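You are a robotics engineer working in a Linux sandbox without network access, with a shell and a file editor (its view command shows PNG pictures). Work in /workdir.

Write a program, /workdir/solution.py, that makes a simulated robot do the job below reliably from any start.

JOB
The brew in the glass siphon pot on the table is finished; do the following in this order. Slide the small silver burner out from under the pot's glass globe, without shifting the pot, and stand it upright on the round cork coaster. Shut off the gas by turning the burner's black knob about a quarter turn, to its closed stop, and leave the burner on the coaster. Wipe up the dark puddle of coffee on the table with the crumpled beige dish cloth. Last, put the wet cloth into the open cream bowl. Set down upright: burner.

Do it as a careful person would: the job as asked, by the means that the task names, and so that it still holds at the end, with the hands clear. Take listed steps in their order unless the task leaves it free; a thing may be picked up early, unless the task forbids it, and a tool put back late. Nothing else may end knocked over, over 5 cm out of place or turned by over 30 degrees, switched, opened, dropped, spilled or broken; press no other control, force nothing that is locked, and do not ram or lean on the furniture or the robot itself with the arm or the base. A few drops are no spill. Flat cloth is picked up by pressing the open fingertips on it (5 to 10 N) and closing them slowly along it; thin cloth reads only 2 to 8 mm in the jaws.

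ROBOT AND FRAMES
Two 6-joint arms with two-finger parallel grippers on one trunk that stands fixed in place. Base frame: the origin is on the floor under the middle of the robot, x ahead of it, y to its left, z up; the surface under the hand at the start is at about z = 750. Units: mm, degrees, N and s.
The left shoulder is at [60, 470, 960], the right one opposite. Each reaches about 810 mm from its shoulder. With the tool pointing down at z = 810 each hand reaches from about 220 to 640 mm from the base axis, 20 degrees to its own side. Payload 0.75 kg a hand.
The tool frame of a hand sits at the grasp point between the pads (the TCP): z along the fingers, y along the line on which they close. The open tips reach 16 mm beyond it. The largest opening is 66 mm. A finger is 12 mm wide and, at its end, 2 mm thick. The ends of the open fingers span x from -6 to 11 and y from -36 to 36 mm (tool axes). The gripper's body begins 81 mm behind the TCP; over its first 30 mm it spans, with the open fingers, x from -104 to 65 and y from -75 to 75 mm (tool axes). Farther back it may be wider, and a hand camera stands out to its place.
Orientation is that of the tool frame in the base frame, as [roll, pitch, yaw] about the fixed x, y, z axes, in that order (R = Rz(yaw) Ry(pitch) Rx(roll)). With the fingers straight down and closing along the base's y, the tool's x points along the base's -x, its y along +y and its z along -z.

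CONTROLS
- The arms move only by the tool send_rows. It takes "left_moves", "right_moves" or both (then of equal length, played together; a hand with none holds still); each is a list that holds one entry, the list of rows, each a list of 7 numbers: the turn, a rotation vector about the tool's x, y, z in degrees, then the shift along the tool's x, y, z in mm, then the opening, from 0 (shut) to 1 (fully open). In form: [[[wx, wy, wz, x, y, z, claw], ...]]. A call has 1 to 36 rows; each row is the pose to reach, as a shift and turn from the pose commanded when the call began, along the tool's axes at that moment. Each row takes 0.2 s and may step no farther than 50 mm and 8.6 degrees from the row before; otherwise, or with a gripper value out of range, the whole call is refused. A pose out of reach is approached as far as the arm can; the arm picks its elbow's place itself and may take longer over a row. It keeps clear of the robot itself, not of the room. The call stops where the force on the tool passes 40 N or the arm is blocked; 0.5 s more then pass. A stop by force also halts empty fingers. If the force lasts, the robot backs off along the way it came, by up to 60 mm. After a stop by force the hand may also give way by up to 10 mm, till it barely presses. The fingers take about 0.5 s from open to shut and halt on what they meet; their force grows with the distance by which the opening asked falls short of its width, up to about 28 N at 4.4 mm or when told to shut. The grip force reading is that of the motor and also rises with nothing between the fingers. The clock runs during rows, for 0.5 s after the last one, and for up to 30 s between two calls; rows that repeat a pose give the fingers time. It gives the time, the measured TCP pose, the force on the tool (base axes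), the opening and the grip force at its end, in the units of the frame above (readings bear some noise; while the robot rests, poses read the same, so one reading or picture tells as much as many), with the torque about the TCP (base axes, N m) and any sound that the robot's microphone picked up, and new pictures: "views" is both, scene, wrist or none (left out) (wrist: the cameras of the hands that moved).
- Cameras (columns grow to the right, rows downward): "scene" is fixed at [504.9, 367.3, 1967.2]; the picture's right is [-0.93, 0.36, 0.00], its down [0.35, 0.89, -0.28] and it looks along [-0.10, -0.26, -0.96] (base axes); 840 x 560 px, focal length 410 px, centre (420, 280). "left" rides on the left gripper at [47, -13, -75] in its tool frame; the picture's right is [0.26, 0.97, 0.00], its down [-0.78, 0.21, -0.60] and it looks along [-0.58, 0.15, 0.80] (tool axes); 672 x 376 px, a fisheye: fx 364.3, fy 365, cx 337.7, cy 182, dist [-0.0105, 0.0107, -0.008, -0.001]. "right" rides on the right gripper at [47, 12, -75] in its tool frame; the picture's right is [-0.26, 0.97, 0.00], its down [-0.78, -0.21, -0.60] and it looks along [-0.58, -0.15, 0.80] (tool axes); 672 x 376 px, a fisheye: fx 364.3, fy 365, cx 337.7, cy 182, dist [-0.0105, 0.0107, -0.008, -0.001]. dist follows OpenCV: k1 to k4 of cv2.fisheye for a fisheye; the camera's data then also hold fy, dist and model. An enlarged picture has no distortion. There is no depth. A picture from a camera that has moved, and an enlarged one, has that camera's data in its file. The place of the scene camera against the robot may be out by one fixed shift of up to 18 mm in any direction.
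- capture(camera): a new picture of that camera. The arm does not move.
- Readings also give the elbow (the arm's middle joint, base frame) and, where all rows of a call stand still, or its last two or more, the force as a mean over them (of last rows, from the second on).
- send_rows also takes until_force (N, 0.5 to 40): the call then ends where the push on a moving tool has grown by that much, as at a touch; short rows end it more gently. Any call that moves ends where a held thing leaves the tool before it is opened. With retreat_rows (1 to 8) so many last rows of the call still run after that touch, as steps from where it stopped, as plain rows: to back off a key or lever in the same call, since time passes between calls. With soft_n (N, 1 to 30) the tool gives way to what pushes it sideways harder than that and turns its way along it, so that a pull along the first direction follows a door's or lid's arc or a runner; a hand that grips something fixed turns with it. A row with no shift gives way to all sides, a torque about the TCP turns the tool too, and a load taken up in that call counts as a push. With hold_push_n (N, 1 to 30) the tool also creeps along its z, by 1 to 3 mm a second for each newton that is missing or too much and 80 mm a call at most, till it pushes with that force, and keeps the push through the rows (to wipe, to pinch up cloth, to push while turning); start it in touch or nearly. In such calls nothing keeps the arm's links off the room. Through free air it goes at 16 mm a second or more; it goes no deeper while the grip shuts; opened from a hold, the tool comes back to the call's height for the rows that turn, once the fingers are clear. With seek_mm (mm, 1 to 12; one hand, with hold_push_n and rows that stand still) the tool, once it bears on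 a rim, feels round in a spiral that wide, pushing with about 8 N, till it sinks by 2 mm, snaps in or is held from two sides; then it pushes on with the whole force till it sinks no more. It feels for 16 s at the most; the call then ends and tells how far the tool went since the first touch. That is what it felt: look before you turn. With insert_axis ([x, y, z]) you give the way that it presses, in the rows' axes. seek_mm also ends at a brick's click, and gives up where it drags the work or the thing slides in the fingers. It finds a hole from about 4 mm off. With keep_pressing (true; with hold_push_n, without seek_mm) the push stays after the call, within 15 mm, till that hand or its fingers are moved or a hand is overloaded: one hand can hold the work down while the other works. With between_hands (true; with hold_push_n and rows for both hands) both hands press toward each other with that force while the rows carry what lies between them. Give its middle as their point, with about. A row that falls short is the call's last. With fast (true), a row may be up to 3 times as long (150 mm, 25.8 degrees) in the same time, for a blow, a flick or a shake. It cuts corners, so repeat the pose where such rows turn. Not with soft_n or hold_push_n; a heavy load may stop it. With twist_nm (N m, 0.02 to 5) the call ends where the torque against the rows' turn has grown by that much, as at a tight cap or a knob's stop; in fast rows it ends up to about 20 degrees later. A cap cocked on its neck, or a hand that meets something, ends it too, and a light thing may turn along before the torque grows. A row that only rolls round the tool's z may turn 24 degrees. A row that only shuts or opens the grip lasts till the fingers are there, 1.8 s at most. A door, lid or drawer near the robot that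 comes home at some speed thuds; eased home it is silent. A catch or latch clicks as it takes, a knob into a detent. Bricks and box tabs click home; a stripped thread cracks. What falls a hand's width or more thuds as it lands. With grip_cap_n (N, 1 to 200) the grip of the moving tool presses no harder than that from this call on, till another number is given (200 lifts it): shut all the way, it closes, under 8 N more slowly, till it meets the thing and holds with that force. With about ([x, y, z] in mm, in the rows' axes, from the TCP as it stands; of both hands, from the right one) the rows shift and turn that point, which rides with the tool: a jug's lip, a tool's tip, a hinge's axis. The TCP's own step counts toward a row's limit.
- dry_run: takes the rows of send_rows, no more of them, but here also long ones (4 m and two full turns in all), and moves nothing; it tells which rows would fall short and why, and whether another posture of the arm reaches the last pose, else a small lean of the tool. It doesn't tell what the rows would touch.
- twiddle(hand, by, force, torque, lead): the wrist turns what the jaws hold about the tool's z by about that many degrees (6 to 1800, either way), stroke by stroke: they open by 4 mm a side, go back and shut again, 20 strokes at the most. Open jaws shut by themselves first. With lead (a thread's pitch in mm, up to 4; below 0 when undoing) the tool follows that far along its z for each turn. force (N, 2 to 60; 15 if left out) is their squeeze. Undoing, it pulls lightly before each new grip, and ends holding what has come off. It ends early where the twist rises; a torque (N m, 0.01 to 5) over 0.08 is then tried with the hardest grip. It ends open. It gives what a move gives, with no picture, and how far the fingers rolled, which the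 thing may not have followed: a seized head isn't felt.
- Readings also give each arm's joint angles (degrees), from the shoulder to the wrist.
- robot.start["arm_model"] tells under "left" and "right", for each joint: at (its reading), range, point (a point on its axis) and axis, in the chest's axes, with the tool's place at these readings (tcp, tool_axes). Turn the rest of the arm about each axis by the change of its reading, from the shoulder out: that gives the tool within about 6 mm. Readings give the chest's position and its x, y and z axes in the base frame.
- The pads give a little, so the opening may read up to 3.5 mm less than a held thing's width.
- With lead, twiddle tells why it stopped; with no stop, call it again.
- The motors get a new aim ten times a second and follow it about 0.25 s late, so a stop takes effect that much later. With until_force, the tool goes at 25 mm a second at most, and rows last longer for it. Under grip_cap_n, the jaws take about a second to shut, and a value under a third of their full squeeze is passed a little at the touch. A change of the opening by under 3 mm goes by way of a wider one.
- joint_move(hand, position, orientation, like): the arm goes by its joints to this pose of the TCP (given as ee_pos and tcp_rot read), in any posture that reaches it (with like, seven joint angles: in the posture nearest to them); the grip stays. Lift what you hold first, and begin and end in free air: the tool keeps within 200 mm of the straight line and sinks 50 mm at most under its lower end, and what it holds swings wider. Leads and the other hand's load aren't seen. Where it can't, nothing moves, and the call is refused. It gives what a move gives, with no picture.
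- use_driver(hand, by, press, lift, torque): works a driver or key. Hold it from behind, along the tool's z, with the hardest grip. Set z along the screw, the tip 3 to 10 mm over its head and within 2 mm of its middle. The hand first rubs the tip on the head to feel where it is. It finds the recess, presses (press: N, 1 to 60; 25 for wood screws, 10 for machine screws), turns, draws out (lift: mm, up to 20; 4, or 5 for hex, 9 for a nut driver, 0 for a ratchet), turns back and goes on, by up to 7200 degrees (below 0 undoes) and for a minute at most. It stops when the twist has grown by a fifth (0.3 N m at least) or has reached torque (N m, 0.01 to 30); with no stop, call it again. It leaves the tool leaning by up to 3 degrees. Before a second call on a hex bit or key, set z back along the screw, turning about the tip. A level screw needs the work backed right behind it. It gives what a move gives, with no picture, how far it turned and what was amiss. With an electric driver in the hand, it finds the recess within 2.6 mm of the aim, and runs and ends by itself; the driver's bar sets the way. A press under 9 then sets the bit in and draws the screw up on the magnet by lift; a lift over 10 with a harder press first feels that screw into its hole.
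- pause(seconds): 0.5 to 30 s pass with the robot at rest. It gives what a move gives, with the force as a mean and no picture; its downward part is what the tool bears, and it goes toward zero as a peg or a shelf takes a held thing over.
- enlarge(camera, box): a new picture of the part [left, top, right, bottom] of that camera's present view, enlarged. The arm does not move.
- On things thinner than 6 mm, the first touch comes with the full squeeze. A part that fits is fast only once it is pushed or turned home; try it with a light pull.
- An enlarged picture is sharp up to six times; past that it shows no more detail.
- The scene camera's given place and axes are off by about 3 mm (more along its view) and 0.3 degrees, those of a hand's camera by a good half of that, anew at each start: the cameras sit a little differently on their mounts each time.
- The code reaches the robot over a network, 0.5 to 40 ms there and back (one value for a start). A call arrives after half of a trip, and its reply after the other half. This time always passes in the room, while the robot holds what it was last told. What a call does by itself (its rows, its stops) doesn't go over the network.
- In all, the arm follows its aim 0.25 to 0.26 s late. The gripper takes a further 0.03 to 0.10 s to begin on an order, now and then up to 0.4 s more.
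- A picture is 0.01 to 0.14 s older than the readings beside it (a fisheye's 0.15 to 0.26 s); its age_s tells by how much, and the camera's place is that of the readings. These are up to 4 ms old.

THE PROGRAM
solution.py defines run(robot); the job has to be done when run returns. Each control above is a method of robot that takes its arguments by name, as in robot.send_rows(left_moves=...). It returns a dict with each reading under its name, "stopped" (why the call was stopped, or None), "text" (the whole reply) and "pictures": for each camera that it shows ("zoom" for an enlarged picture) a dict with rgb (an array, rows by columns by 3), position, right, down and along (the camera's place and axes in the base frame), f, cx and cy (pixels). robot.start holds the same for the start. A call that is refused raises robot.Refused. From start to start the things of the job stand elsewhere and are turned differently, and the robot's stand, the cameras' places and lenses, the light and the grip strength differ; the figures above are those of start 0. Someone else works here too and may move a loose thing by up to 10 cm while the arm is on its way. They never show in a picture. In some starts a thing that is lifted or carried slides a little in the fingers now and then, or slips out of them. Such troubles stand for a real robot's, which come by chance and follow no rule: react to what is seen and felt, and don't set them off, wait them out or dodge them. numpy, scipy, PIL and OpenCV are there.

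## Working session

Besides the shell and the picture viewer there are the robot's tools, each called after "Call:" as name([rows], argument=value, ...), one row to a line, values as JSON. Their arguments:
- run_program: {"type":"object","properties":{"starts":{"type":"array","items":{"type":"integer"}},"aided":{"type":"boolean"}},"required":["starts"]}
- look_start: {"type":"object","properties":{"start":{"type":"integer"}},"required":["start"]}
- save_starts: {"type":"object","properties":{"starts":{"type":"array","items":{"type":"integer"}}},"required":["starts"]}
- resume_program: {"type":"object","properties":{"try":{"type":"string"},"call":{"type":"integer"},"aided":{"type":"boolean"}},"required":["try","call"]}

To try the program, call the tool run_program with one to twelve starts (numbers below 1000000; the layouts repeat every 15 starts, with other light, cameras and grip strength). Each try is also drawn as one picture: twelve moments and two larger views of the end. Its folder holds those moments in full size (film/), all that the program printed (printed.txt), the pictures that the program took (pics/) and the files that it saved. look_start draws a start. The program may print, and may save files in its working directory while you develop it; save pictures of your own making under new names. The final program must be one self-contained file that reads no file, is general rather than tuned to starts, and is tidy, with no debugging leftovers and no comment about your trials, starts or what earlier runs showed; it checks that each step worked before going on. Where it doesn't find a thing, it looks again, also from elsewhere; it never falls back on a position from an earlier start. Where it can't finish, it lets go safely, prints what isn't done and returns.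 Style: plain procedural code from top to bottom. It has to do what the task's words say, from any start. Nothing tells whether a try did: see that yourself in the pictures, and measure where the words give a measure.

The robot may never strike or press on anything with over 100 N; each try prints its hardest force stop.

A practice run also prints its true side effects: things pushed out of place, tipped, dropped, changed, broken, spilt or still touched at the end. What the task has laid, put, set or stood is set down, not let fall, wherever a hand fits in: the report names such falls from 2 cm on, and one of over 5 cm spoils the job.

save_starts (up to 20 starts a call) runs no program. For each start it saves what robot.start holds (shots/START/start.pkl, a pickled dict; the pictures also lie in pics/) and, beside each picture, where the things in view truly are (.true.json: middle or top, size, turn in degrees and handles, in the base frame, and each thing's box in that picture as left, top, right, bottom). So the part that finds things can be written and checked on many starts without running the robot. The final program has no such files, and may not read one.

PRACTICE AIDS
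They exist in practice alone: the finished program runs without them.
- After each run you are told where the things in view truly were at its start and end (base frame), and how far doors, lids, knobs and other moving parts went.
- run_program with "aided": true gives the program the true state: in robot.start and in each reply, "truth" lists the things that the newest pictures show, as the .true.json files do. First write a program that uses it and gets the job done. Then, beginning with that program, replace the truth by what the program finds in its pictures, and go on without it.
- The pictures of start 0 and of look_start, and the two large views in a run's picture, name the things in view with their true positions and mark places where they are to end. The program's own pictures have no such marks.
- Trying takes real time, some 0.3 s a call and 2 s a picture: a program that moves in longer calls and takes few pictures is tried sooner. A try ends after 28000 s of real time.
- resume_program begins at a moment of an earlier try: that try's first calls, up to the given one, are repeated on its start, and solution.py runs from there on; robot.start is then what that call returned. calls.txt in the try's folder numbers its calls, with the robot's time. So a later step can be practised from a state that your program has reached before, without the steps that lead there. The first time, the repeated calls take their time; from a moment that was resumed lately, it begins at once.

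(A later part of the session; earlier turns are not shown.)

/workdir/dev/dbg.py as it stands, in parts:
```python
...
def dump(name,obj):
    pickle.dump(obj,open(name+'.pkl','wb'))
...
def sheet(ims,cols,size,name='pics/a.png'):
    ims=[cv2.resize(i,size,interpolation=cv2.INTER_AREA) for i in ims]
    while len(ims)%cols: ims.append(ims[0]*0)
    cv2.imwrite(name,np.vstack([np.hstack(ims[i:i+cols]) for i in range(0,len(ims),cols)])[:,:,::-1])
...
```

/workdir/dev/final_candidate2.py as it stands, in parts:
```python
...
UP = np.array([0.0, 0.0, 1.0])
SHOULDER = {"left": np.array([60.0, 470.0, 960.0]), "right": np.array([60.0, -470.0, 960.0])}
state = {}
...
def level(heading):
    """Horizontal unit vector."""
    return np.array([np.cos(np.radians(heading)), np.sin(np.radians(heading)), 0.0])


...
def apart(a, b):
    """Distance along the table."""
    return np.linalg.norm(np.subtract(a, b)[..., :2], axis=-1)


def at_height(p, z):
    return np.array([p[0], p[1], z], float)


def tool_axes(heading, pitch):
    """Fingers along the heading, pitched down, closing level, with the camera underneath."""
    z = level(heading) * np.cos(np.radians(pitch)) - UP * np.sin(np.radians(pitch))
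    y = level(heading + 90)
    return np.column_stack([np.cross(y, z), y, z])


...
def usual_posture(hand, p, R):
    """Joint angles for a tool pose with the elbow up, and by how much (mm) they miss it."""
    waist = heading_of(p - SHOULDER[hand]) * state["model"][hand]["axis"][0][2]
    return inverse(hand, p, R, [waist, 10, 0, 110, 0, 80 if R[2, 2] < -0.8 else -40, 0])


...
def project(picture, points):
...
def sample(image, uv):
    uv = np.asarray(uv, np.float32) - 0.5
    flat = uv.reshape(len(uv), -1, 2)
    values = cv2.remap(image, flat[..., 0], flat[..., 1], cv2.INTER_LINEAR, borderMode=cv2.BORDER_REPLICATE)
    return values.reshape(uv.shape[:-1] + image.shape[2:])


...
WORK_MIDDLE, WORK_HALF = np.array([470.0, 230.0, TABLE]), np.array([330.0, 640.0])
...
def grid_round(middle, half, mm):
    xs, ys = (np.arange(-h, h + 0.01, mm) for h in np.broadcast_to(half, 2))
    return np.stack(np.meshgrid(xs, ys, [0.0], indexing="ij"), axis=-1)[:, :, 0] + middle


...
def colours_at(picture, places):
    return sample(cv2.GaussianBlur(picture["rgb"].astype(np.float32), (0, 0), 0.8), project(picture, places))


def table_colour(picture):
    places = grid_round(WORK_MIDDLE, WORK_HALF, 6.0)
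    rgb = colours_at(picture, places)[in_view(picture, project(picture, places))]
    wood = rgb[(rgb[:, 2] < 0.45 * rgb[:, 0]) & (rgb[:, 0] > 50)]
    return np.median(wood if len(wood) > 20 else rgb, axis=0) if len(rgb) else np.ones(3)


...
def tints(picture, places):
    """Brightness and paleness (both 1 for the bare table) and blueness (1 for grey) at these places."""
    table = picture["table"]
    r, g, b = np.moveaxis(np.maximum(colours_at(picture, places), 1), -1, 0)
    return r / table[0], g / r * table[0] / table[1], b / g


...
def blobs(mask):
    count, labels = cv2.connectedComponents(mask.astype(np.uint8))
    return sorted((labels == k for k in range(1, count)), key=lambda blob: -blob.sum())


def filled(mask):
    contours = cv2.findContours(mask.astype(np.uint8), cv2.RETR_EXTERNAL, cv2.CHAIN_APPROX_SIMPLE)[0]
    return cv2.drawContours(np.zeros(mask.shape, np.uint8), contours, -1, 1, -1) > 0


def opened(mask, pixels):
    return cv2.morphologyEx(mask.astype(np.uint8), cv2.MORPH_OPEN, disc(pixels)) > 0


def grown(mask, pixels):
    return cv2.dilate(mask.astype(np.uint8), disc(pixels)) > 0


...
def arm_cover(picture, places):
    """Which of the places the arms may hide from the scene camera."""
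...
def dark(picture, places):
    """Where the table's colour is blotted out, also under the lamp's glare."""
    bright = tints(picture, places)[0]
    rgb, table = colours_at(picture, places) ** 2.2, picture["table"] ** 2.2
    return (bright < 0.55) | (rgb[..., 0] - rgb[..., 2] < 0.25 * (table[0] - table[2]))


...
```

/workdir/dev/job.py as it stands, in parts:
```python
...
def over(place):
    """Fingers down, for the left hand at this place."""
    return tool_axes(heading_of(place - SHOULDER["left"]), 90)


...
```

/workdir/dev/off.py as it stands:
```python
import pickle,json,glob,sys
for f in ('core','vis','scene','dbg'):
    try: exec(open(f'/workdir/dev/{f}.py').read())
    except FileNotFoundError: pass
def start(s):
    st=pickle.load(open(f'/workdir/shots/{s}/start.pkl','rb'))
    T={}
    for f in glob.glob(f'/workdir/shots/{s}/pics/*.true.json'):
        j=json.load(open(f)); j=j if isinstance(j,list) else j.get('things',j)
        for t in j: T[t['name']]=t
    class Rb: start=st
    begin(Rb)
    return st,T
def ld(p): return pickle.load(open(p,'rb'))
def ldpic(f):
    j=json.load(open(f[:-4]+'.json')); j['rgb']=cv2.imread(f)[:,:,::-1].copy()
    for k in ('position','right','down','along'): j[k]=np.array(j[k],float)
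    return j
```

```bash
cd /workdir; cat dev/head.py dev/core.py; cat dev/dbg.py dev/log.py dev/ends.py dev/sum.py dev/x3.py
```

```text
"""Clear up after a siphon brew: burner onto the coaster, gas off, puddle wiped up, cloth into the bowl.

The scene camera finds the things and checks each step. The arms' readings are too coarse for the burner's head and
knob, so there a hand's camera matches the burner's outline and the hand is steered by that. The right hand moves the
burner; the left hand turns the knob and works the cloth. Units are mm, degrees and N, in the robot's base frame.
"""
import cv2
import numpy as np
from scipy.optimize import least_squares
from scipy.spatial import ConvexHull
from scipy.spatial.transform import Rotation

TABLE = 750.0
JOINTS = [0, 1, 3, 4, 5, 6]
UP = np.array([0.0, 0.0, 1.0])
SHOULDER = {"left": np.array([60.0, 470.0, 960.0]), "right": np.array([60.0, -470.0, 960.0])}
state = {}


class GiveUp(Exception):
    """The job cannot be carried on."""


# ---------------------------------------------------------------- geometry

def turn(vector):
    """Rotation matrix of a rotation vector in degrees."""
    return Rotation.from_rotvec(np.asarray(vector, float), degrees=True).as_matrix()


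def turn_vector(R):
    return Rotation.from_matrix(R).as_rotvec(degrees=True)


def level(heading):
    """Horizontal unit vector."""
    return np.array([np.cos(np.radians(heading)), np.sin(np.radians(heading)), 0.0])


def heading_of(v):
    return np.degrees(np.arctan2(v[1], v[0]))


def wrap(angle):
    return (angle + 180.0) % 360.0 - 180.0


def apart(a, b):
    """Distance along the table."""
    return np.linalg.norm(np.subtract(a, b)[..., :2], axis=-1)


def at_height(p, z):
    return np.array([p[0], p[1], z], float)


def tool_axes(heading, pitch):
    """Fingers along the heading, pitched down, closing level, with the camera underneath."""
    z = level(heading) * np.cos(np.radians(pitch)) - UP * np.sin(np.radians(pitch))
    y = level(heading + 90)
    return np.column_stack([np.cross(y, z), y, z])


# ---------------------------------------------------------------- arms

def call(name, **arguments):
    reply = getattr(state["robot"], name)(**arguments)
    if "left_ee_pos" in reply:
        state["reading"] = reply
    return reply


def reading(hand, name):
    return np.array(state["reading"][hand + "_" + name], float)


def opening(hand):
    return float(reading(hand, "opening"))


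def pose(hand):
    R = Rotation.from_euler("xyz", reading(hand, "tcp_rot"), degrees=True).as_matrix()
    return reading(hand, "ee_pos"), R


def forward(hand, q):
    """Tool place and axes at these joint angles, with a point and the axis of each joint."""
    model = state["model"][hand]
    R, t, points, axes = np.eye(3), np.zeros(3), [], []
    for i in JOINTS:
        axis = np.array(model["axis"][i]) / np.linalg.norm(model["axis"][i])
        point = np.array(model["point"][i])
        points.append(R @ point + t)
        axes.append(R @ axis)
        Q = turn(axis * (q[i] - model["at"][i]))
        t, R = t + R @ (point - Q @ point), R @ Q
    tool = Rotation.from_matrix(R @ np.array(model["tool_axes"]).T).as_matrix()
    return R @ model["tcp"] + t + state["chest"], tool, np.array(points) + state["chest"], np.array(axes)


def inverse(hand, p, R, seed):
    """Joint angles near the seed for a tool pose, and by how much (mm) they miss it."""
    q, limits = np.array(seed, float), np.array(state["model"][hand]["range"])
    for _ in range(60):
        p1, R1, points, axes = forward(hand, q)
        miss = np.r_[p - p1, 200 * np.radians(turn_vector(R @ R1.T))]
        if np.linalg.norm(miss) < 0.03:
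            break
        J = np.r_[np.cross(axes, p1 - points).T, 200 * axes.T]
        step = np.degrees(np.linalg.solve(J.T @ J + 25 * np.eye(6), J.T @ miss))
        q[JOINTS] += step * min(1.0, 20 / np.abs(step).max())
        q = np.clip(q, limits[:, 0], limits[:, 1])
    return q, np.linalg.norm(miss)


def rows_to(hand, poses, grip):
    """Absolute poses as rows from the pose that was commanded last."""
    p0, R0 = state["aim"][hand]
    rows = [[*map(float, turn_vector(R0.T @ R)), *map(float, R0.T @ (p - p0)), float(grip)] for p, R in poses]
    return {hand + "_moves": [rows]}


def can_reach(hand, p, R, grip):
    """Whether the arm gets there from where it is, with the elbow still bent and clear of the robot."""
    q, miss = inverse(hand, p, R, reading(hand, "joint angles"))
    return miss < 1 and q[3] > 42 and "fall short" not in call("dry_run", **rows_to(hand, [(p, R)], grip))["text"]


def send(hand, poses, grip=None, **options):
    """Command a row of absolute poses, and keep track of the pose commanded last. False if stopped or short."""
    if grip is not None:
        state["grip"][hand] = grip
    for first in range(0, len(poses), 36):
        part = poses[first:first + 36]
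        reply = call("send_rows", **rows_to(hand, part, state["grip"][hand]), **options)
        state["aim"][hand] = part[-1]
        if reply["stopped"] or "out of reach" in reply["text"]:
            aim_anew(hand)
            return False
    return True


def aim_anew(hand):
    """Command the present pose outright, since rows that fall short leave the commanded pose unknown."""
    try:
        swing_to(hand, *pose(hand), reading(hand, "joint angles"))
    except state["robot"].Refused:
        state["aim"][hand] = pose(hand)


def set_grip(hand, grip, rows, **options):
    return send(hand, [state["aim"][hand]] * rows, grip, **options)


def line(start, end, mm=40.0, degrees=8.0):
    (p0, R0), (p1, R1) = start, end
    w = turn_vector(R1 @ R0.T)
    n = int(max(1, np.ceil(np.linalg.norm(p1 - p0) / mm), np.ceil(np.linalg.norm(w) / degrees)))
    return [(p0 + (p1 - p0) * i / n, turn(w * i / n) @ R0) for i in range(1, n + 1)]


def friction_leads(hand, q):
    """How far (degrees) each joint's aim has to lead before it turns backward (row 0) or forward (row 1)."""
    points = forward(hand, q)[2]
    lever = np.linalg.norm((points[4] - points[1])[:2]) / 1000
    leads = np.array([[-0.2, -5.0 * lever, -0.8, -0.3, -0.3, -0.3], [0.2, -0.6 * lever, 0.15, 0.3, 0.35, 0.3]])
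    return leads + state["loaded"][hand] * np.array([[0, -0.9, -0.2, 0, 0, 0], [0, -0.2, -0.1, 0, 0, 0]])


def joints(hand):
    return inverse(hand, *pose(hand), reading(hand, "joint angles"))[0]


def glide(hand, poses, grip=None, rest=1, free=True):
    """Take the tool through these poses, with each joint's aim leading by what its friction swallows.

    Moves in free air refine those leads. False if the move was stopped."""
    q = joints(hand)
    lead = (inverse(hand, *state["aim"][hand], q)[0] - q)[JOINTS]
    settled, way, aims = q[JOINTS], np.zeros(6, int), [state["aim"][hand]]
    for k, (p, R) in enumerate(poses):
        before, (q, miss) = q, inverse(hand, p, R, q)
        if miss > 3:
            raise GiveUp("the %s arm cannot reach %s" % (hand, np.round(p)))
        moving = np.abs(q[JOINTS] - settled) > [0.05, 0.05, 0.08, 0.2, 0.12, 0.3]
        way = np.where(moving, np.sign(q[JOINTS] - settled), way)
        settled = np.where(moving, q[JOINTS], settled)
        leads = friction_leads(hand, q) + state["learnt"][hand]
        lead = np.where(way > 0, leads[1], np.where(way < 0, leads[0], lead))
        for angles in [before, q] if k == 0 else [q]:
            led = angles.copy()
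            led[JOINTS] += lead
            aims += line(aims[-1], forward(hand, led)[:2], 48.0, 8.4)
    moved = send(hand, aims[1:] + aims[-1:] * rest, grip)
    if free and moved:
        short = np.clip((q - joints(hand))[JOINTS], -0.6, 0.6) * [0.7, 0.9, 0.8, 0.5, 0.6, 0.5]
        learnt = state["learnt"][hand] + np.array([way < 0, way > 0]) * short
        state["learnt"][hand] = np.clip(learnt, -1, 1)
    return moved


def steer(hand, p, R, grip=None, mm=30.0, degrees=6.0, within=None, **options):
    """A straight move of the tool itself; with `within`, it is repeated until the tool is that near."""
    p = np.array(p, float)
    for _ in range(6):
        if not glide(hand, line(pose(hand), (p, R), mm, degrees), grip, **options):
            return False
        if within is None or np.linalg.norm(pose(hand)[0] - p) < within:
            break
    return True


def touch_down(hand, p, R, lowest, step, lag):
    """Lower the tool from p in steps until it stays `lag` farther behind than in free air or is pushed up. Gives its z."""
    behind, push = [], []
    for z in np.arange(p[2], lowest, -step):
        moved = steer(hand, at_height(p, z), R, mm=step, free=False)
        behind.append(pose(hand)[0][2] - z)
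        push.append(reading(hand, "wrist_force")[2])
        if not moved or behind[-1] > np.clip(np.median(behind[:-1] or behind), 0, 7) + lag or push[-1] > np.median(push) + 11:
            break
    return pose(hand)[0][2]


def usual_posture(hand, p, R):
    """Joint angles for a tool pose with the elbow up, and by how much (mm) they miss it."""
    waist = heading_of(p - SHOULDER[hand]) * state["model"][hand]["axis"][0][2]
    return inverse(hand, p, R, [waist, 10, 0, 110, 0, 80 if R[2, 2] < -0.8 else -40, 0])


def swing_to(hand, p, R, seed=None):
    """Go by the joints, which can also change between fingers down and fingers level."""
    q, _ = usual_posture(hand, p, R) if seed is None else inverse(hand, p, R, seed)
    call("joint_move", hand=hand, position=[float(v) for v in p], like=[float(v) for v in q],
         orientation=[float(v) for v in Rotation.from_matrix(R).as_euler("xyz", degrees=True)])
    state["aim"][hand] = (np.array(p, float), R)


def begin(robot):
    state.update(robot=robot, reading=robot.start, model=robot.start["arm_model"],
                 chest=np.array(robot.start["chest position"], float), grip={"left": 1.0, "right": 1.0},
                 lens=dict(robot.start["pictures"]), mount={"left": np.zeros(3), "right": np.zeros(3)})
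    state["aim"] = {hand: pose(hand) for hand in ("left", "right")}
    state["first pose"] = dict(state["aim"])
    state["loaded"] = {"left": False, "right": False}
    state["learnt"] = {hand: np.zeros((2, 6)) for hand in ("left", "right")}
import pickle
np.set_printoptions(precision=1, suppress=True, linewidth=200)
def show(hand,tag=''):
    r=state['reading']; p,R=pose(hand); pa,Ra=state['aim'][hand]
    print(tag,'t',r['t'],hand,p,'aim-p',pa-p,turn_vector(Ra@R.T),'F',r[hand+'_wrist_force'],'op',r[hand+'_opening'],r[hand+'_grip_force'],'q',reading(hand,'joint angles')[JOINTS],r['stopped'])
def dump(name,obj):
    pickle.dump(obj,open(name+'.pkl','wb'))
def truth(name):
    for t in state['reading'].get('truth',[]):
        if t['name']==name: return t
def overlay(z,bodies,hidden=None,gain=None):
    im=z['rgb'].astype(np.float32); im=np.clip(im*200/np.percentile(im.max(2),90),0,255).astype(np.uint8)
    e=outline(z,bodies,6,hidden)
    if e is not None:
        for u in project(z,placed(bodies,e[0],e[1])): cv2.circle(im,(int(u[0]),int(u[1])),1,(0,255,0),-1)
    return np.ascontiguousarray(im[::-1,::-1])
def sheet(ims,cols,size,name='pics/a.png'):
    ims=[cv2.resize(i,size,interpolation=cv2.INTER_AREA) for i in ims]
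    while len(ims)%cols: ims.append(ims[0]*0)
    cv2.imwrite(name,np.vstack([np.hstack(ims[i:i+cols]) for i in range(0,len(ims),cols)])[:,:,::-1])
def snap(name,X,r=70,cam='scene'):
    z=close_up(cam,ball(np.array(X,float),r)); im=z['rgb'] if cam=='scene' else z['rgb'][::-1,::-1]; cv2.imwrite(name+'.png',im[:,:,::-1]); dump(name,z)
def shot(name,cam):
    z=call('capture',camera=cam)['pictures'][cam]; im=z['rgb'] if cam=='scene' else z['rgb'][::-1,::-1]; cv2.imwrite(name+'.png',im[:,:,::-1]); dump(name,z)

# ---- development wrappers
import functools,time as _time
_LOG=open('log.txt','w')
def _fmt(v,d=0):
    if isinstance(v,dict): return '{..}' if ('rgb' in v or len(v)>9 or d>0 or 'cap' in v) else '{'+' '.join(f'{k}:{_fmt(x,d+1)}' for k,x in v.items())+'}'
    if isinstance(v,np.ndarray):
        if v.shape==(3,3): return 'R'+str(turn_vector(v).round(1))
        return str(v.round(1)) if v.size<=7 else f'<{v.shape} mean {v.reshape(-1,v.shape[-1]).mean(0).round(0) if v.ndim==2 and v.shape[-1]==3 and len(v) else ""}>'
    if isinstance(v,(list,tuple)): return '('+' '.join(_fmt(x,d+1) for x in v[:4])+')'
    if isinstance(v,(float,np.floating)): return f'{v:.2f}'
    return 'f' if callable(v) else str(v)
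def log(*a): print(f"{state['reading']['t']:6.1f}",*a,file=_LOG,flush=True)
def _wrap(name,args=True):
    f=globals()[name]
    @functools.wraps(f)
    def g(*a,**k):
        t0=_time.process_time(); r=f(*a,**k); dt=_time.process_time()-t0
        log(name,_fmt(a) if args else '','->',_fmt(r),f'[{dt:.1f}s]' if dt>1.5 else ''); return r
    globals()[name]=g
for _n in 'calibrate_camera chamber_in foot_in coaster_in bowl_in cloth_in puddle_in stains_in burner_in patch_shift knob_angle cloth_share grasp_burner slide_out bring_aside room_needed bring_over_coaster way_to_pinch find_burner reach_for_knob close_knob stroke_rolls turn_knob measure_offset pinch_cloth wipe_over lower_into_bowl'.split(): _wrap(_n,False)
for _n in 'touch_down park_left'.split(): _wrap(_n)
_match=match; _N=[0]
def match(z,bodies,reach,hidden,yaws):
    b,q=_match(z,bodies,reach,hidden,yaws); _N[0]+=1
    dump(f'see{_N[0]}',dict(z={k:v for k,v in z.items() if k!='steel'},b=b,b0=bodies,hid=hidden,q=q,reach=reach,yaws=yaws))
    log('match',_N[0],'reach',reach,'q %.2f'%q,b[0][1].round(1),turn_vector(b[0][2]).round(1),'moved',(b[0][1]-bodies[0][1]).round(1)); return b,q
_steer=steer
def steer(hand,p,R,*a,**k):
    r=_steer(hand,p,R,*a,**k); log('  steer',hand[0],np.round(p),'err',(pose(hand)[0]-p).round(1),'F',np.round(reading(hand,'wrist_force')),'op',opening(hand),'j5 %.0f'%reading(hand,'joint angles')[5],'L',state['learnt'][hand][:,1:3].ravel().round(1),'' if r else 'STOP'); return r
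_call=call
def call(name,**a):
    r=_call(name,**a)
    if 'out of reach' in r.get('text',''): log('SHORT',[l for l in r['text'].splitlines() if 'out of reach' in l])
    if r.get('stopped'): log('STOPPED',name,r['stopped'])
    if 'sound' in r.get('text','').lower() or 'thud' in r.get('text','').lower(): log('SOUND',[l for l in r['text'].splitlines() if 'sound' in l.lower() or 'thud' in l.lower()])
    if name=='joint_move': log('  swing',a['hand'][0],np.round(a['position']),'q',reading(a['hand'],'joint angles')[JOINTS].round())
    if name in('enlarge','capture'): state['npic']=state.get('npic',0)+1; log('    pic',state['npic'],name,a['camera'])
    return r
_sg=set_grip
def set_grip(hand,g,*a,**k):
    r=_sg(hand,g,*a,**k); log('  grip',hand[0],'%.2f'%g,'op',opening(hand),reading(hand,'grip_force'),pose(hand)[0].round(1)); return r
exec(open('/workdir/dev/off.py').read())
ims=[]
for run in sorted(glob.glob('/workdir/runs/'+sys.argv[1]+'*')):
    fs=sorted(glob.glob(run+'/pics/*_scene.png')); a,b=ldpic(fs[0]),ldpic(fs[-1])
    s=int(run.split('start')[1])%15; st,T=start(s)
    pot=at_height(T['glass brewing chamber']['centre'],750); bowl=at_height(T['cream waste bowl']['centre'],810); site=pot+[-226,268,0]
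    zs=[ldpic(f) for f in sorted(glob.glob(run+'/pics/*_zoom.png'))]
    zs=[z for z in zs if z['position'][2]>1500 and np.linalg.norm(project(z,site)-[420,280])<110]
    def top(p,c,r):
        im=sample(p['rgb'],project(p,grid_round(c,r,r/100.)))[::-1,::-1].astype(np.float32)
        return np.ascontiguousarray(np.clip(im*1.25,0,255).astype(np.uint8))
    row=[top(zs[-1] if zs else b,site,110),top(b,bowl,130)]
    cv2.putText(row[0],run.split('start')[1],(4,18),0,0.6,(255,255,255),2); ims+=row
sheet(ims,6,(230,230),'/workdir/pics/a.png')
import sys,re,glob
for run in sorted(glob.glob('/workdir/runs/'+sys.argv[1]+'*')):
    print('==',run.split('/')[-1]); out=[]
    for l in open(run+'/log.txt'):
        t=l[:6].strip().split('.')[0]; r=l[7:].strip()
        v=r.split('->')[-1].strip()
        v=re.sub(r'\[\d+\.\ds\]','',v); v=re.sub(r'\.\d(?!\d)','',v); v=re.sub(r'\. ',' ',v); v=re.sub(r'\s+',' ',v).replace('[ ','[').replace(' ]',']').strip()
        for k,s in (('burner_in','B'),('coaster_in','C'),('way_to_pinch','way'),('knob_angle','K'),('stroke_rolls','rolls'),('patch_shift','ps'),('stains_in','st'),('pinch_cloth','pinch'),('wipe_over','wipe'),('lower_into_bowl','bowl'),('cloth_share','share'),('find_burner','FB'),('close_knob','ck')):
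            if r.startswith(k):
                if k=='stains_in': v='/'.join(re.findall(r'<\((\d+), 3\)',v)) or v[:30]
                if k in('coaster_in','burner_in') and len(sys.argv)<3: continue
                out.append(f'{t}:{s}{v}')
        if r.startswith('grasp_burner') and v.startswith('None'): out.append(t+':NOGRASP')
        if r.startswith(('SHORT','STOPPED','SOUND')): out.append(t+':'+r[:8]+r[-60:])
        if r.startswith('grip r 0.00') : out.append(t+':grip'+r.split()[4])
        m=re.search(r'^match \d+ reach (\d+) q (\S+)',r)
        if m and float(m.group(2))<0.48: out.append(f'{t}:q{m.group(2)}')
    print(' '.join(out))

# ---- test hook: the cloth is let slip at three moments
_SL={'n':0}
def _slip(lift=0):
    log('TEST SLIP',pose('left')[0].round())
    set_grip('left',0.6,4)
    p,R=pose('left'); steer('left',at_height(p,max(p[2],900 if lift else 0)),R,rest=4)
    set_grip('left',0.0,4)
_wo=wipe_over; _so=strokes_over; _gl=glide; _lb=lower_into_bowl
def wipe_over(places,across):
    _SL['n']+=1
    if _SL['n']==1:
        p=pose('left')[0]; carry_cloth((p+places.mean(axis=0))/2,930); _slip()
    if _SL['n']==2: _SL['armed']=True
    return _wo(places,across)
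def glide(hand,poses,*a,**k):
    r=_gl(hand,poses,*a,**k)
    if _SL.get('armed') and len(poses)==30 and k.get('free') is False:
        _SL['armed']=False; _slip(1)
    return r
def lower_into_bowl(job):
    if not _SL.get('b'):
        _SL['b']=1; p=pose('left')[0]; b=job['bowl']+job['offset']
        carry_cloth(b+at_height(p-b,0)/apart(p,b)*(85 if job['pot'][0]<555 else 150),1000); _slip()
    return _lb(job)
```

```bash
cd /workdir; python3 dev/d24.py; ls runs | tail -40; ls runs/031_start28159; head -c 700 runs/031_start28159/pics/163_scene.json; echo; sed -n 1,12p runs/031_start28159/calls.txt | cut -c1-200; ls shots
```

```text
031_start28159/pics/163_scene.png table [161.2  95.8  40.3] site [304. 348. 750.]
   [306. 346. 750.] 3555 bare 0.86 share 0.97 bright [0.24, 0.36, 0.47] blue [0.59, 0.69, 0.79]
   [316. -10. 750.] 2070 bare 0.68 share 0.97 bright [0.18, 0.31, 0.51] blue [0.28, 0.59, 0.82]
   [327. 643. 750.] 945 bare 0.84 share 1.00 bright [0.4, 0.47, 0.53] blue [0.2, 0.27, 0.31]
   [291. -40. 750.] 936 bare 0.70 share 0.99 bright [0.34, 0.44, 0.53] blue [0.38, 0.44, 0.59]
   [511.  25. 750.] 333 bare 0.77 share 0.92 bright [0.47, 0.51, 0.54] blue [0.38, 0.52, 0.79]
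031_start31178/pics/180_scene.png table [171.4 118.2  52. ] site [304. 248. 750.]
   [202. 129. 750.] 118692 bare 0.97 share 0.90 bright [0.19, 0.37, 0.52] blue [0.72, 0.92, 0.99]
   [616. 762. 750.] 6750 bare 0.95 share 0.01 bright [0.62, 0.78, 1.16] blue [0.92, 0.94, 0.97]
   [556. 852. 750.] 1476 bare 1.00 share 0.16 bright [0.49, 0.85, 1.2] blue [0.86, 0.94, 0.99]
   [373. 477. 750.] 1404 bare 0.57 share 1.00 bright [0.39, 0.47, 0.53] blue [0.27, 0.33, 0.35]
   [515. 323. 750.] 441 bare 0.97 share 0.67 bright [0.36, 0.49, 0.63] blue [0.68, 0.76, 0.78]
025_start52
025_start56
025_start57
025_start60
026_start58
026_start62
026_start71
027_start58
027_start65
027_start67
028_start1005
028_start2011
028_start3017
028_start4023
028_start5029
028_start6035
029_start10059
029_start11065
029_start12071
029_start13077
029_start14083
029_start15089
029_start7041
029_start8047
029_start9053
030_start20109
030_start21116
030_start22122
030_start23120
030_start24135
030_start25141
030_start26147
030_start27153
031_start28159
031_start29166
031_start30172
031_start31178
031_start32185
031_start33193
031_start34199
calls.txt
film
film.png
pics
printed.txt
solution.py
{"position": [55.1, 154.2, 2033.6], "right": [-0.1343, -0.9909, 0.0], "down": [-0.9321, 0.1264, -0.3393], "along": [0.3363, -0.0456, -0.9407], "f": 551.3, "cx": 420.0, "cy": 280.0, "age_s": 0.069}
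1 0.0 s enlarge
2 0.3 s enlarge
3 2.4 s joint_move
4 5.8 s joint_move
5 5.8 s capture
6 6.0 s enlarge
7 6.2 s capture
8 6.3 s enlarge
9 8.2 s joint_move
10 10.3 s send_rows
11 10.3 s enlarge
12 17.7 s send_rows
0
1
10
11
12
13
14
15
16
17
18
19
2
20
21
22
23
24
25
26
27
28
29
3
30
31
32
33
34
4
5
6
7
8
9
```

View /workdir/runs/031_start31178/pics/180_scene.png

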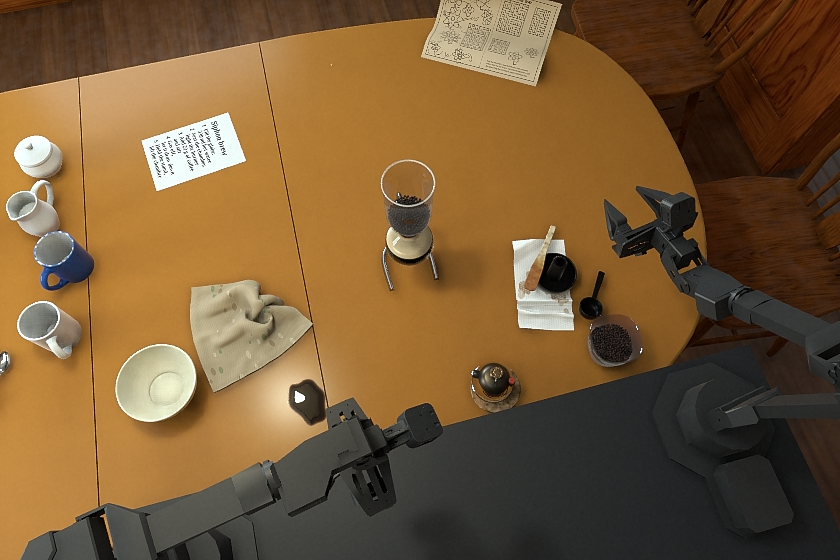

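```bash
cd /workdir; cat > dev/p0.py <<'EOF'
exec(open('/workdir/dev/off.py').read()); exec(open('/workdir/dev/job.py').read())
import os
def set_pose(hand,p,R):
    q,_=usual_posture(hand,p,R)
    r=dict(state['reading']); r[hand+'_joint angles']=list(q); state['reading']=r
def parked(h):
    p = SHOULDER["left"] + 320 * level(h) + 100 * UP; set_pose('left',p,over(p))
    set_pose('right',SHOULDER["right"] + 400 * level(10) + 60 * UP, tool_axes(10, 10))
def cases(first=16):
    for d in sorted(glob.glob('/workdir/shots/*'),key=lambda d:int(d.split('/')[-1])):
        s=int(d.split('/')[-1]); st,T=start(s); p=dict(st['pictures']['scene']); p['table']=table_colour(p)
        yield f'shot{s}',p,T
    for run in sorted(glob.glob('/workdir/runs/*')):
        name=run.split('/')[-1]
        try: n=int(name[:3]); s=int(name.split('start')[1])
        except: continue
        if n<first: continue
        fs=sorted(glob.glob(run+'/pics/*.png'),key=lambda f:int(f.split('/')[-1].split('_')[0]))
        sc=[f for f in fs if f.endswith('_scene.png') and not f.split('/')[-1].startswith('000')]
        if not sc: continue
        st,T=start(s%15)
        num=lambda f:int(f.split('/')[-1].split('_')[0])
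        if num(sc[0])<8:
            parked(20); p=ldpic(sc[0]); p['table']=table_colour(p); yield name+'/20',p,T
        lf=[f for f in fs if f.endswith('_left.png') and num(f)>20]
        if lf:
            before=[f for f in sc if num(f)<num(lf[0])]
            pair=[f for f,g in zip(before,before[1:]) if num(g)==num(f)+1 and num(f)>60]
            if pair:
                parked(-80); p=ldpic(pair[-1]); p['table']=table_colour(p); yield name+'/-80',p,T
def site_of(T):
    return at_height(T['glass brewing chamber']['centre'],750)+[-226,268,0]
EOF
cat > dev/p1.py <<'EOF'
exec(open('/workdir/dev/p0.py').read())
rows=[];ims=[]
for name,p,T in cases():
    if 'glass brewing chamber' not in T: print('no pot',name); continue
    site=site_of(T)
    places = grid_round(WORK_MIDDLE, WORK_HALF, 3.0); bright,pale,blue=tints(p,places)
    hid=arm_cover(p,places); tb=p['table'][2]/p['table'][1]
    got=False
    for blob in blobs(opened(filled(opened(dark(p, places), 3)), 5)):
        m=places[blob].mean(axis=0)
        if 600<blob.sum()*9<15000 and apart(m,SHOULDER['left'])<650:
            rim = grown(blob, 11) & ~grown(blob, 5); core=blob&~grown(~blob,3)
            if not core.any(): core=blob
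            true=apart(m,site)<25; got|=true
            rows.append((name,true,m[0],m[1],blob.sum()*9,np.mean((bright[rim] > 0.6) & (blue[rim] < 0.86)),np.mean((blue[blob] < 1.0) & (bright[blob] < 0.55)),hid[blob].mean(),np.median(bright[core]),np.median(blue[core])/tb,np.median(pale[core]),np.median(blue[core]),apart(m,T['glass brewing chamber']['centre'])))
    if not got: print('missed',name,'hidden %.2f'%hid[apart(places,site)<35].mean())
pickle.dump(rows,open('/workdir/dev/rows.pkl','wb'))
A=np.array([r[1:] for r in rows],float); t=A[:,0]>0
print(len(rows),t.sum())
for k,n in enumerate('true x y area bare share hid bright blue/tb pale blue dpot'.split()):
    if k: print(n,np.percentile(A[t,k],[0,2,10,50,90,98,100]).round(2).tolist())
EOF
time python3 dev/p1.py
```

```text
missed shot1 hidden 0.29
missed shot3 hidden 0.99
missed shot4 hidden 0.55
missed shot6 hidden 0.18
missed shot8 hidden 0.06
missed shot12 hidden 0.18
missed shot14 hidden 0.38
missed shot15 hidden 0.36
missed shot18 hidden 0.09
missed shot20 hidden 0.00
missed shot21 hidden 0.85
missed shot28 hidden 0.03
missed shot30 hidden 0.03
missed shot32 hidden 0.73
missed shot33 hidden 0.46
missed shot34 hidden 0.96
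227 89
x [291.7, 291.75, 298.68, 315.79, 363.61, 366.63, 369.3]
y [232.93, 236.09, 245.36, 292.7, 340.19, 348.83, 354.63]
area [3456.0, 4280.76, 4388.4, 4509.0, 4645.8, 4715.64, 4797.0]
bare [0.84, 0.98, 1.0, 1.0, 1.0, 1.0, 1.0]
share [0.86, 0.86, 0.98, 1.0, 1.0, 1.0, 1.0]
hid [0.0, 0.0, 0.0, 0.0, 0.0, 0.0, 0.12]
bright [0.14, 0.15, 0.16, 0.18, 0.2, 0.36, 0.4]
blue/tb [1.37, 1.45, 1.52, 1.61, 1.87, 1.93, 1.94]
pale [0.92, 0.96, 1.01, 1.06, 1.17, 1.24, 1.25]
blue [0.52, 0.56, 0.6, 0.66, 0.74, 0.77, 0.78]
dpot [333.74, 334.9, 336.05, 345.73, 354.32, 359.61, 360.81]
real	0m6.938s
user	0m6.481s
sys	0m0.407s
```

```bash
cd /workdir; ls runs/031_start31178/pics | grep png | tr '\n' ' ' | cut -c1-1500; echo; python3 - <<'EOF'
import pickle,numpy as np,collections
rows=pickle.load(open('/workdir/dev/rows.pkl','rb'))
print(collections.Counter(r[0].split('/')[-1] if '/' in r[0] else 'shot' for r in rows if r[1]))
EOF
```

```text
000_left.png 000_right.png 000_scene.png 001_zoom.png 002_zoom.png 006_scene.png 007_zoom.png 008_scene.png 009_zoom.png 012_zoom.png 015_zoom.png 018_zoom.png 022_zoom.png 034_scene.png 057_zoom.png 061_zoom.png 064_zoom.png 067_zoom.png 068_zoom.png 071_zoom.png 075_zoom.png 076_zoom.png 082_zoom.png 084_zoom.png 086_zoom.png 090_scene.png 093_zoom.png 098_zoom.png 110_zoom.png 116_zoom.png 119_zoom.png 120_zoom.png 135_zoom.png 139_zoom.png 147_zoom.png 148_zoom.png 162_zoom.png 165_zoom.png 173_zoom.png 174_zoom.png 179_zoom.png 180_scene.png 182_scene.png 184_left.png 187_left.png 219_zoom.png 240_zoom.png 261_zoom.png 281_zoom.png 299_zoom.png 

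Counter({'20': 70, 'shot': 19})
```

```bash
cd /workdir; python3 - <<'EOF'
s=open('dev/p0.py').read()
s=s.replace("""            pair=[f for f,g in zip(before,before[1:]) if num(g)==num(f)+1 and num(f)>60]
""","""            z=max([num(f) for f in fs if f.endswith('_zoom.png') and num(f)<num(lf[0])] or [0])
            pair=[f for f in before if num(f)>max(z,60)][:1]
""")
open('dev/p0.py','w').write(s)
EOF
python3 dev/p1.py | grep -v 'missed shot'; python3 - <<'EOF'
import pickle,numpy as np,collections
rows=pickle.load(open('/workdir/dev/rows.pkl','rb'))
print(collections.Counter(r[0].split('/')[-1] if '/' in r[0] else 'shot' for r in rows if r[1]))
print('name x y area bare share hid bright blue/tb pale blue dpot')
F=[r for r in rows if not r[1] and r[5]*r[6]*(1-r[7])>0.2 and r[12]>110 and r[9]>1.15]
print(len(F))
for r in F[:70]: print(r[0],' '.join('%.0f'%v for v in r[2:5]),' '.join('%.2f'%v for v in r[5:12]),'%.0f'%r[12])
F=[r for r in rows if not r[1] and r[5]*r[6]*(1-r[7])>0.2 and r[12]>110 and r[9]<=1.15]
print(len(F)); A=np.array([r[2:] for r in F]); print(np.percentile(A,[0,10,50,90,100],axis=0).round(2))
EOF
```

```text
missed 031_start31178/-80 hidden 0.04
413 152
x [291.7, 291.75, 298.76, 315.79, 361.07, 368.02, 369.3]
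y [232.93, 237.09, 244.78, 293.07, 339.86, 347.05, 354.63]
area [3456.0, 4258.08, 4392.0, 4513.5, 4653.0, 4707.0, 4797.0]
bare [0.84, 0.98, 1.0, 1.0, 1.0, 1.0, 1.0]
share [0.86, 0.86, 0.98, 1.0, 1.0, 1.0, 1.0]
hid [0.0, 0.0, 0.0, 0.0, 0.0, 0.0, 0.12]
bright [0.14, 0.15, 0.16, 0.18, 0.2, 0.36, 0.4]
blue/tb [1.34, 1.44, 1.52, 1.62, 1.86, 1.92, 1.94]
pale [0.92, 0.97, 1.01, 1.06, 1.18, 1.23, 1.26]
blue [0.52, 0.56, 0.6, 0.67, 0.74, 0.77, 0.78]
dpot [333.5, 335.03, 336.13, 345.81, 354.43, 359.26, 360.81]
Counter({'20': 70, '-80': 63, 'shot': 19})
name x y area bare share hid bright blue/tb pale blue dpot
59
shot1 156 722 3213 1.00 0.40 0.00 0.55 1.86 1.16 0.78 855
shot16 164 790 8064 1.00 0.72 0.00 0.54 1.92 1.14 0.80 911
019_start3/-80 259 -93 3600 0.93 0.89 0.00 0.38 1.61 1.15 0.66 298
020_start13/-80 365 -18 1674 0.78 0.91 0.00 0.36 1.68 1.21 0.67 221
020_start5/-80 292 21 3303 0.90 0.89 0.00 0.34 1.52 1.12 0.63 294
020_start8/-80 216 -130 3285 0.78 0.90 0.00 0.34 1.70 1.20 0.66 333
022_start4/-80 313 -28 3249 0.88 0.86 0.00 0.39 1.69 1.18 0.66 243
022_start9/-80 239 -114 3141 1.00 0.79 0.00 0.41 1.69 1.24 0.69 324
024_start38/-80 243 -150 3879 0.86 0.90 0.00 0.39 1.48 1.10 0.61 315
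024_start44/-80 258 -120 3420 0.94 0.93 0.00 0.40 1.29 1.03 0.55 356
024_start45/-80 347 -21 2313 0.74 0.90 0.00 0.27 1.62 1.16 0.69 190
024_start9/-80 243 -112 2826 0.93 0.83 0.00 0.41 1.67 1.19 0.68 320
025_start43/-80 351 -20 2970 0.91 0.86 0.00 0.35 1.66 1.18 0.66 234
025_start47/-80 390 -10 2601 0.98 0.83 0.00 0.38 1.70 1.21 0.70 145
025_start48/-80 254 -94 4158 0.99 0.92 0.00 0.39 1.52 1.06 0.63 303
025_start49/-80 319 -20 3402 0.85 0.85 0.00 0.37 1.58 1.16 0.66 234
025_start50/-80 283 4 2907 0.92 0.94 0.00 0.36 1.28 1.02 0.51 306
025_start51/-80 247 -145 3483 0.98 0.82 0.00 0.38 1.69 1.23 0.69 356
025_start52/-80 438 -14 1989 0.92 0.91 0.00 0.32 1.70 1.22 0.71 149
025_start57/-80 230 -133 3483 0.83 0.89 0.00 0.41 1.57 1.15 0.66 342
025_start60/-80 336 -3 1971 0.77 0.93 0.00 0.26 1.59 1.11 0.67 197
026_start58/20 278 687 693 0.93 1.00 0.25 0.26 2.04 1.33 0.84 723
026_start58/-80 353 -23 2448 0.89 0.92 0.00 0.34 1.48 1.10 0.61 233
026_start62/-80 381 3 1809 0.73 0.93 0.00 0.27 1.44 1.13 0.59 152
027_start58/20 278 686 666 0.93 1.00 0.20 0.25 2.04 1.32 0.84 722
027_start58/-80 357 -31 2277 0.86 0.93 0.00 0.33 1.48 1.11 0.61 232
027_start65/-80 300 10 3006 0.99 0.88 0.00 0.37 1.73 1.23 0.69 289
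027_start67/-80 433 -29 1593 0.90 0.87 0.00 0.35 1.67 1.19 0.71 158
027_start67/-80 471 -33 756 0.85 0.75 0.00 0.40 1.76 1.25 0.75 126
028_start1005/20 298 706 621 0.92 0.97 0.70 0.28 1.92 1.29 0.84 715
028_start1005/-80 328 -9 1755 0.75 0.87 0.00 0.37 1.51 1.13 0.65 205
028_start1005/-80 362 -23 612 0.86 0.91 0.00 0.38 1.47 1.09 0.64 176
028_start3017/-80 373 7 2340 0.92 0.90 0.00 0.32 1.62 1.14 0.62 159
028_start4023/-80 261 -95 3465 0.88 0.85 0.00 0.40 1.59 1.19 0.64 296
028_start5029/-80 319 -21 3024 0.99 0.83 0.00 0.42 1.65 1.19 0.67 234
028_start6035/20 253 716 684 0.91 0.97 0.25 0.26 1.86 1.24 0.77 715
028_start6035/-80 281 10 2619 0.98 0.93 0.00 0.36 1.37 1.03 0.57 307
029_start10059/-80 284 -102 4698 0.93 0.82 0.00 0.38 1.48 1.14 0.66 279
029_start11065/-80 398 -71 2610 0.84 0.85 0.00 0.37 1.67 1.19 0.67 208
029_start13077/-80 233 -141 3420 0.88 0.87 0.00 0.33 1.72 1.25 0.66 343
029_start14083/-80 354 1 2718 0.99 0.74 0.00 0.41 1.66 1.19 0.67 228
029_start15089/-80 247 -130 3087 0.99 0.88 0.00 0.31 1.79 1.25 0.72 369
029_start7041/-80 246 -145 5184 0.89 0.83 0.00 0.38 1.44 1.11 0.65 357
029_start8047/-80 440 -22 2799 0.94 0.81 0.00 0.38 1.66 1.18 0.65 149
029_start9053/-80 238 -139 3546 0.77 0.84 0.00 0.41 1.54 1.15 0.63 316
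030_start20109/-80 261 -87 3195 0.98 0.86 0.00 0.35 1.74 1.24 0.72 293
030_start22122/-80 232 -118 3591 0.92 0.89 0.00 0.34 1.75 1.24 0.70 333
030_start23120/-80 288 19 2196 0.66 0.90 0.00 0.25 1.65 1.19 0.71 298
030_start23120/-80 262 -13 846 0.72 1.00 0.00 0.39 1.17 1.02 0.50 331
030_start24135/20 254 731 756 0.91 1.00 0.63 0.24 2.14 1.38 0.90 753
030_start24135/-80 350 -16 2313 0.91 0.93 0.00 0.31 1.46 1.07 0.61 185
030_start26147/-80 381 7 1602 0.80 0.88 0.00 0.35 1.46 1.09 0.64 151
030_start27153/-80 246 -88 3645 0.96 0.85 0.00 0.37 1.68 1.20 0.68 307
031_start28159/-80 316 -10 2070 0.68 0.97 0.00 0.26 1.40 1.03 0.59 233
031_start29166/-80 233 -133 3906 0.94 0.88 0.00 0.35 1.65 1.19 0.68 365
031_start29166/-80 157 708 1098 1.00 0.31 0.00 0.55 1.87 1.12 0.77 842
031_start30172/-80 423 -8 1548 0.83 0.91 0.00 0.34 1.53 1.14 0.62 161
031_start33193/-80 357 -5 2475 0.87 0.90 0.00 0.33 1.60 1.15 0.67 226
031_start34199/-80 267 -109 2718 0.99 0.86 0.00 0.34 1.72 1.22 0.67 343
19
[[ 2.3324e+02 -4.0250e+01  7.2900e+02  5.7000e-01  9.8000e-01  0.0000e+00
   3.9000e-01  6.0000e-01  8.9000e-01  2.5000e-01  2.6769e+02]
 [ 2.4614e+02  4.3599e+02  7.4340e+02  6.0000e-01  9.8000e-01  0.0000e+00
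   4.3000e-01  6.3000e-01  9.0000e-01  2.6000e-01  5.1952e+02]
 [ 3.0619e+02  5.3056e+02  9.8100e+02  7.7000e-01  1.0000e+00  0.0000e+00
   4.5000e-01  7.1000e-01  9.2000e-01  3.0000e-01  5.4630e+02]
 [ 3.6310e+02  5.8950e+02  1.4184e+03  8.4000e-01  1.0000e+00  0.0000e+00
   4.6000e-01  8.4000e-01  9.4000e-01  3.6000e-01  6.0626e+02]
 [ 3.7370e+02  6.4251e+02  1.4940e+03  8.8000e-01  1.0000e+00  2.8000e-01
   4.8000e-01  1.1000e+00  1.0000e+00  4.6000e-01  6.1431e+02]]
```

```bash
cd /workdir; cat > dev/p2.py <<'EOF'
exec(open('/workdir/dev/p0.py').read())
rows=[];ims=[]
def wood(p,places):
    rgb, table = colours_at(p, places) ** 2.2, p["table"] ** 2.2
    return (rgb[..., 0] - rgb[..., 2]) / (table[0] - table[2])
for name,p,T in cases():
    site=site_of(T)
    places = grid_round(WORK_MIDDLE, WORK_HALF, 3.0); bright,pale,blue=tints(p,places); w=wood(p,places)
    hid=arm_cover(p,places); tb=p['table'][2]/p['table'][1]
    for blob in blobs(opened(filled(opened(dark(p, places), 3)), 5)):
        m=places[blob].mean(axis=0)
        if 600<blob.sum()*9<15000 and apart(m,SHOULDER['left'])<650 and m[1]>60:
            rim = grown(blob, 11) & ~grown(blob, 5); core=blob&~grown(~blob,3)
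            if not core.any(): core=blob
            true=apart(m,site)<25
            rows.append((name,true,m[0],m[1],blob.sum()*9,np.mean((bright[rim] > 0.6) & (blue[rim] < 0.86)),np.mean((blue[blob] < 1.0) & (bright[blob] < 0.55)),hid[blob].mean(),np.median(w[core]),np.median(w[rim]),np.percentile(w[rim],20),np.median(blue[core])/tb,np.median(blue[core]),np.median(bright[core])))
            if (not true and rows[-1][5]*rows[-1][6]*(1-rows[-1][7])>0.25 and rows[-1][4]>1000) or (true and (rows[-1][13]>0.27 or rows[-1][9]<0.7)):
                im=np.ascontiguousarray(np.clip(sample(p['rgb'],project(p,grid_round(m,120,1.0))),0,255).astype(np.uint8)[::-1,::-1])
                cv2.putText(im,('T ' if true else 'F ')+name.replace('start',''),(3,14),0,0.5,(255,255,255),1); ims.append(im)
A=np.array([r[1:] for r in rows],float); t=A[:,0]>0
for k,n in enumerate('true x y area bare share hid win wout wout20 blue/tb blue bright'.split()):
    if k: print(n,np.percentile(A[t,k],[0,2,10,50,90,98,100]).round(2).tolist())
for r in rows:
    if not r[1] and r[5]*r[6]*(1-r[7])>0.15: print(r[0],' '.join('%.0f'%v for v in r[2:5]),' '.join('%.2f'%v for v in r[5:]))
print(len(ims)); sheet(ims[:24],6,(220,220),'/workdir/pics/a.png')
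EOF
python3 dev/p2.py
```

```text
x [291.7, 291.75, 298.76, 315.79, 361.07, 368.02, 369.3]
y [232.93, 237.09, 244.78, 293.07, 339.86, 347.05, 354.63]
area [3456.0, 4258.08, 4392.0, 4513.5, 4653.0, 4707.0, 4797.0]
bare [0.84, 0.98, 1.0, 1.0, 1.0, 1.0, 1.0]
share [0.86, 0.86, 0.98, 1.0, 1.0, 1.0, 1.0]
hid [0.0, 0.0, 0.0, 0.0, 0.0, 0.0, 0.12]
win [0.01, 0.01, 0.02, 0.02, 0.02, 0.08, 0.09]
wout [0.87, 0.88, 0.92, 0.98, 1.08, 1.2, 1.31]
wout20 [0.63, 0.79, 0.83, 0.9, 0.98, 1.08, 1.15]
blue/tb [1.34, 1.44, 1.52, 1.62, 1.86, 1.92, 1.94]
blue [0.52, 0.56, 0.6, 0.67, 0.74, 0.77, 0.78]
bright [0.14, 0.15, 0.16, 0.18, 0.2, 0.36, 0.4]
shot1 156 722 3213 1.00 0.40 0.00 0.20 0.79 0.29 1.86 0.78 0.55
shot4 534 79 1548 0.70 0.84 0.00 0.14 0.43 0.28 1.48 0.60 0.44
shot12 307 564 783 0.57 1.00 0.00 0.21 0.54 0.36 0.75 0.32 0.48
shot16 164 790 8064 1.00 0.72 0.00 0.18 0.89 0.28 1.92 0.80 0.54
shot24 249 576 981 0.88 0.98 0.28 0.19 0.42 0.34 0.64 0.25 0.46
021_start12/-80 306 565 882 0.61 1.00 0.00 0.20 0.52 0.37 0.77 0.33 0.47
021_start4/20 534 79 1503 0.72 0.83 0.00 0.15 0.42 0.29 1.54 0.60 0.45
022_start4/20 534 79 1503 0.73 0.83 0.00 0.15 0.42 0.29 1.54 0.60 0.45
024_start45/20 360 521 1053 0.80 1.00 0.00 0.17 0.54 0.37 0.65 0.28 0.44
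024_start45/-80 361 521 1278 0.77 1.00 0.00 0.17 0.60 0.36 0.66 0.28 0.44
024_start46/20 234 436 747 0.79 0.98 0.00 0.18 0.51 0.33 0.83 0.35 0.46
024_start46/-80 233 436 792 0.76 0.98 0.00 0.19 0.54 0.34 0.92 0.39 0.46
025_start49/20 532 91 2169 0.78 0.76 0.00 0.12 0.51 0.28 1.49 0.63 0.44
025_start50/20 579 82 1062 0.84 0.89 0.00 0.17 0.46 0.31 1.50 0.59 0.47
025_start52/20 160 785 1629 0.85 0.22 0.00 0.21 0.30 0.27 1.92 0.80 0.56
025_start52/-80 159 814 4032 0.85 0.19 0.00 0.21 0.63 0.28 1.98 0.82 0.57
025_start60/20 357 531 1107 0.83 1.00 0.00 0.17 0.55 0.35 0.63 0.27 0.44
025_start60/-80 359 529 1494 0.82 1.00 0.00 0.16 0.61 0.35 0.64 0.27 0.42
026_start58/20 278 687 693 0.93 1.00 0.25 0.03 0.95 0.84 2.04 0.84 0.26
026_start62/-80 253 493 729 0.80 1.00 0.00 0.19 0.61 0.36 0.73 0.30 0.46
027_start58/20 278 686 666 0.93 1.00 0.20 0.03 0.94 0.82 2.04 0.84 0.25
028_start1005/20 298 706 621 0.92 0.97 0.70 0.03 0.92 0.71 1.92 0.84 0.28
028_start6035/20 253 716 684 0.91 0.97 0.25 0.04 1.19 0.80 1.86 0.77 0.26
028_start6035/-80 153 732 684 1.00 0.18 0.00 0.22 0.33 0.31 1.82 0.75 0.56
029_start10059/20 265 575 1476 0.83 0.99 0.00 0.19 0.41 0.35 0.72 0.32 0.46
029_start10059/20 545 63 621 0.74 0.54 0.00 0.12 0.54 0.27 1.80 0.81 0.51
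029_start10059/-80 263 577 1251 0.67 1.00 0.00 0.18 0.53 0.38 0.72 0.32 0.45
029_start7041/20 585 827 639 0.99 0.17 0.00 0.09 1.02 0.73 2.13 0.96 0.89
029_start7041/-80 585 827 648 0.99 0.15 0.00 0.10 0.99 0.70 2.13 0.96 0.86
030_start20109/20 532 73 765 0.80 0.45 0.00 0.18 0.52 0.30 2.05 0.84 0.59
030_start23120/20 298 548 729 0.68 1.00 0.00 0.19 0.47 0.36 0.72 0.30 0.46
030_start23120/-80 299 548 936 0.62 1.00 0.00 0.18 0.56 0.38 0.70 0.30 0.45
030_start24135/20 254 731 756 0.91 1.00 0.63 0.02 1.07 0.95 2.14 0.90 0.24
031_start28159/20 330 641 1089 0.86 1.00 0.00 0.19 0.43 0.36 0.61 0.26 0.46
031_start28159/-80 327 643 945 0.84 1.00 0.00 0.17 0.55 0.36 0.60 0.25 0.44
031_start29166/-80 157 708 1098 1.00 0.31 0.00 0.21 0.35 0.30 1.87 0.77 0.55
031_start31178/20 374 476 1260 0.62 1.00 0.00 0.18 0.48 0.35 0.69 0.31 0.45
031_start31178/-80 556 852 1476 1.00 0.16 0.00 0.06 0.92 0.61 2.15 0.95 0.88
031_start31178/-80 373 477 1404 0.57 1.00 0.00 0.18 0.46 0.34 0.71 0.31 0.45
31
```

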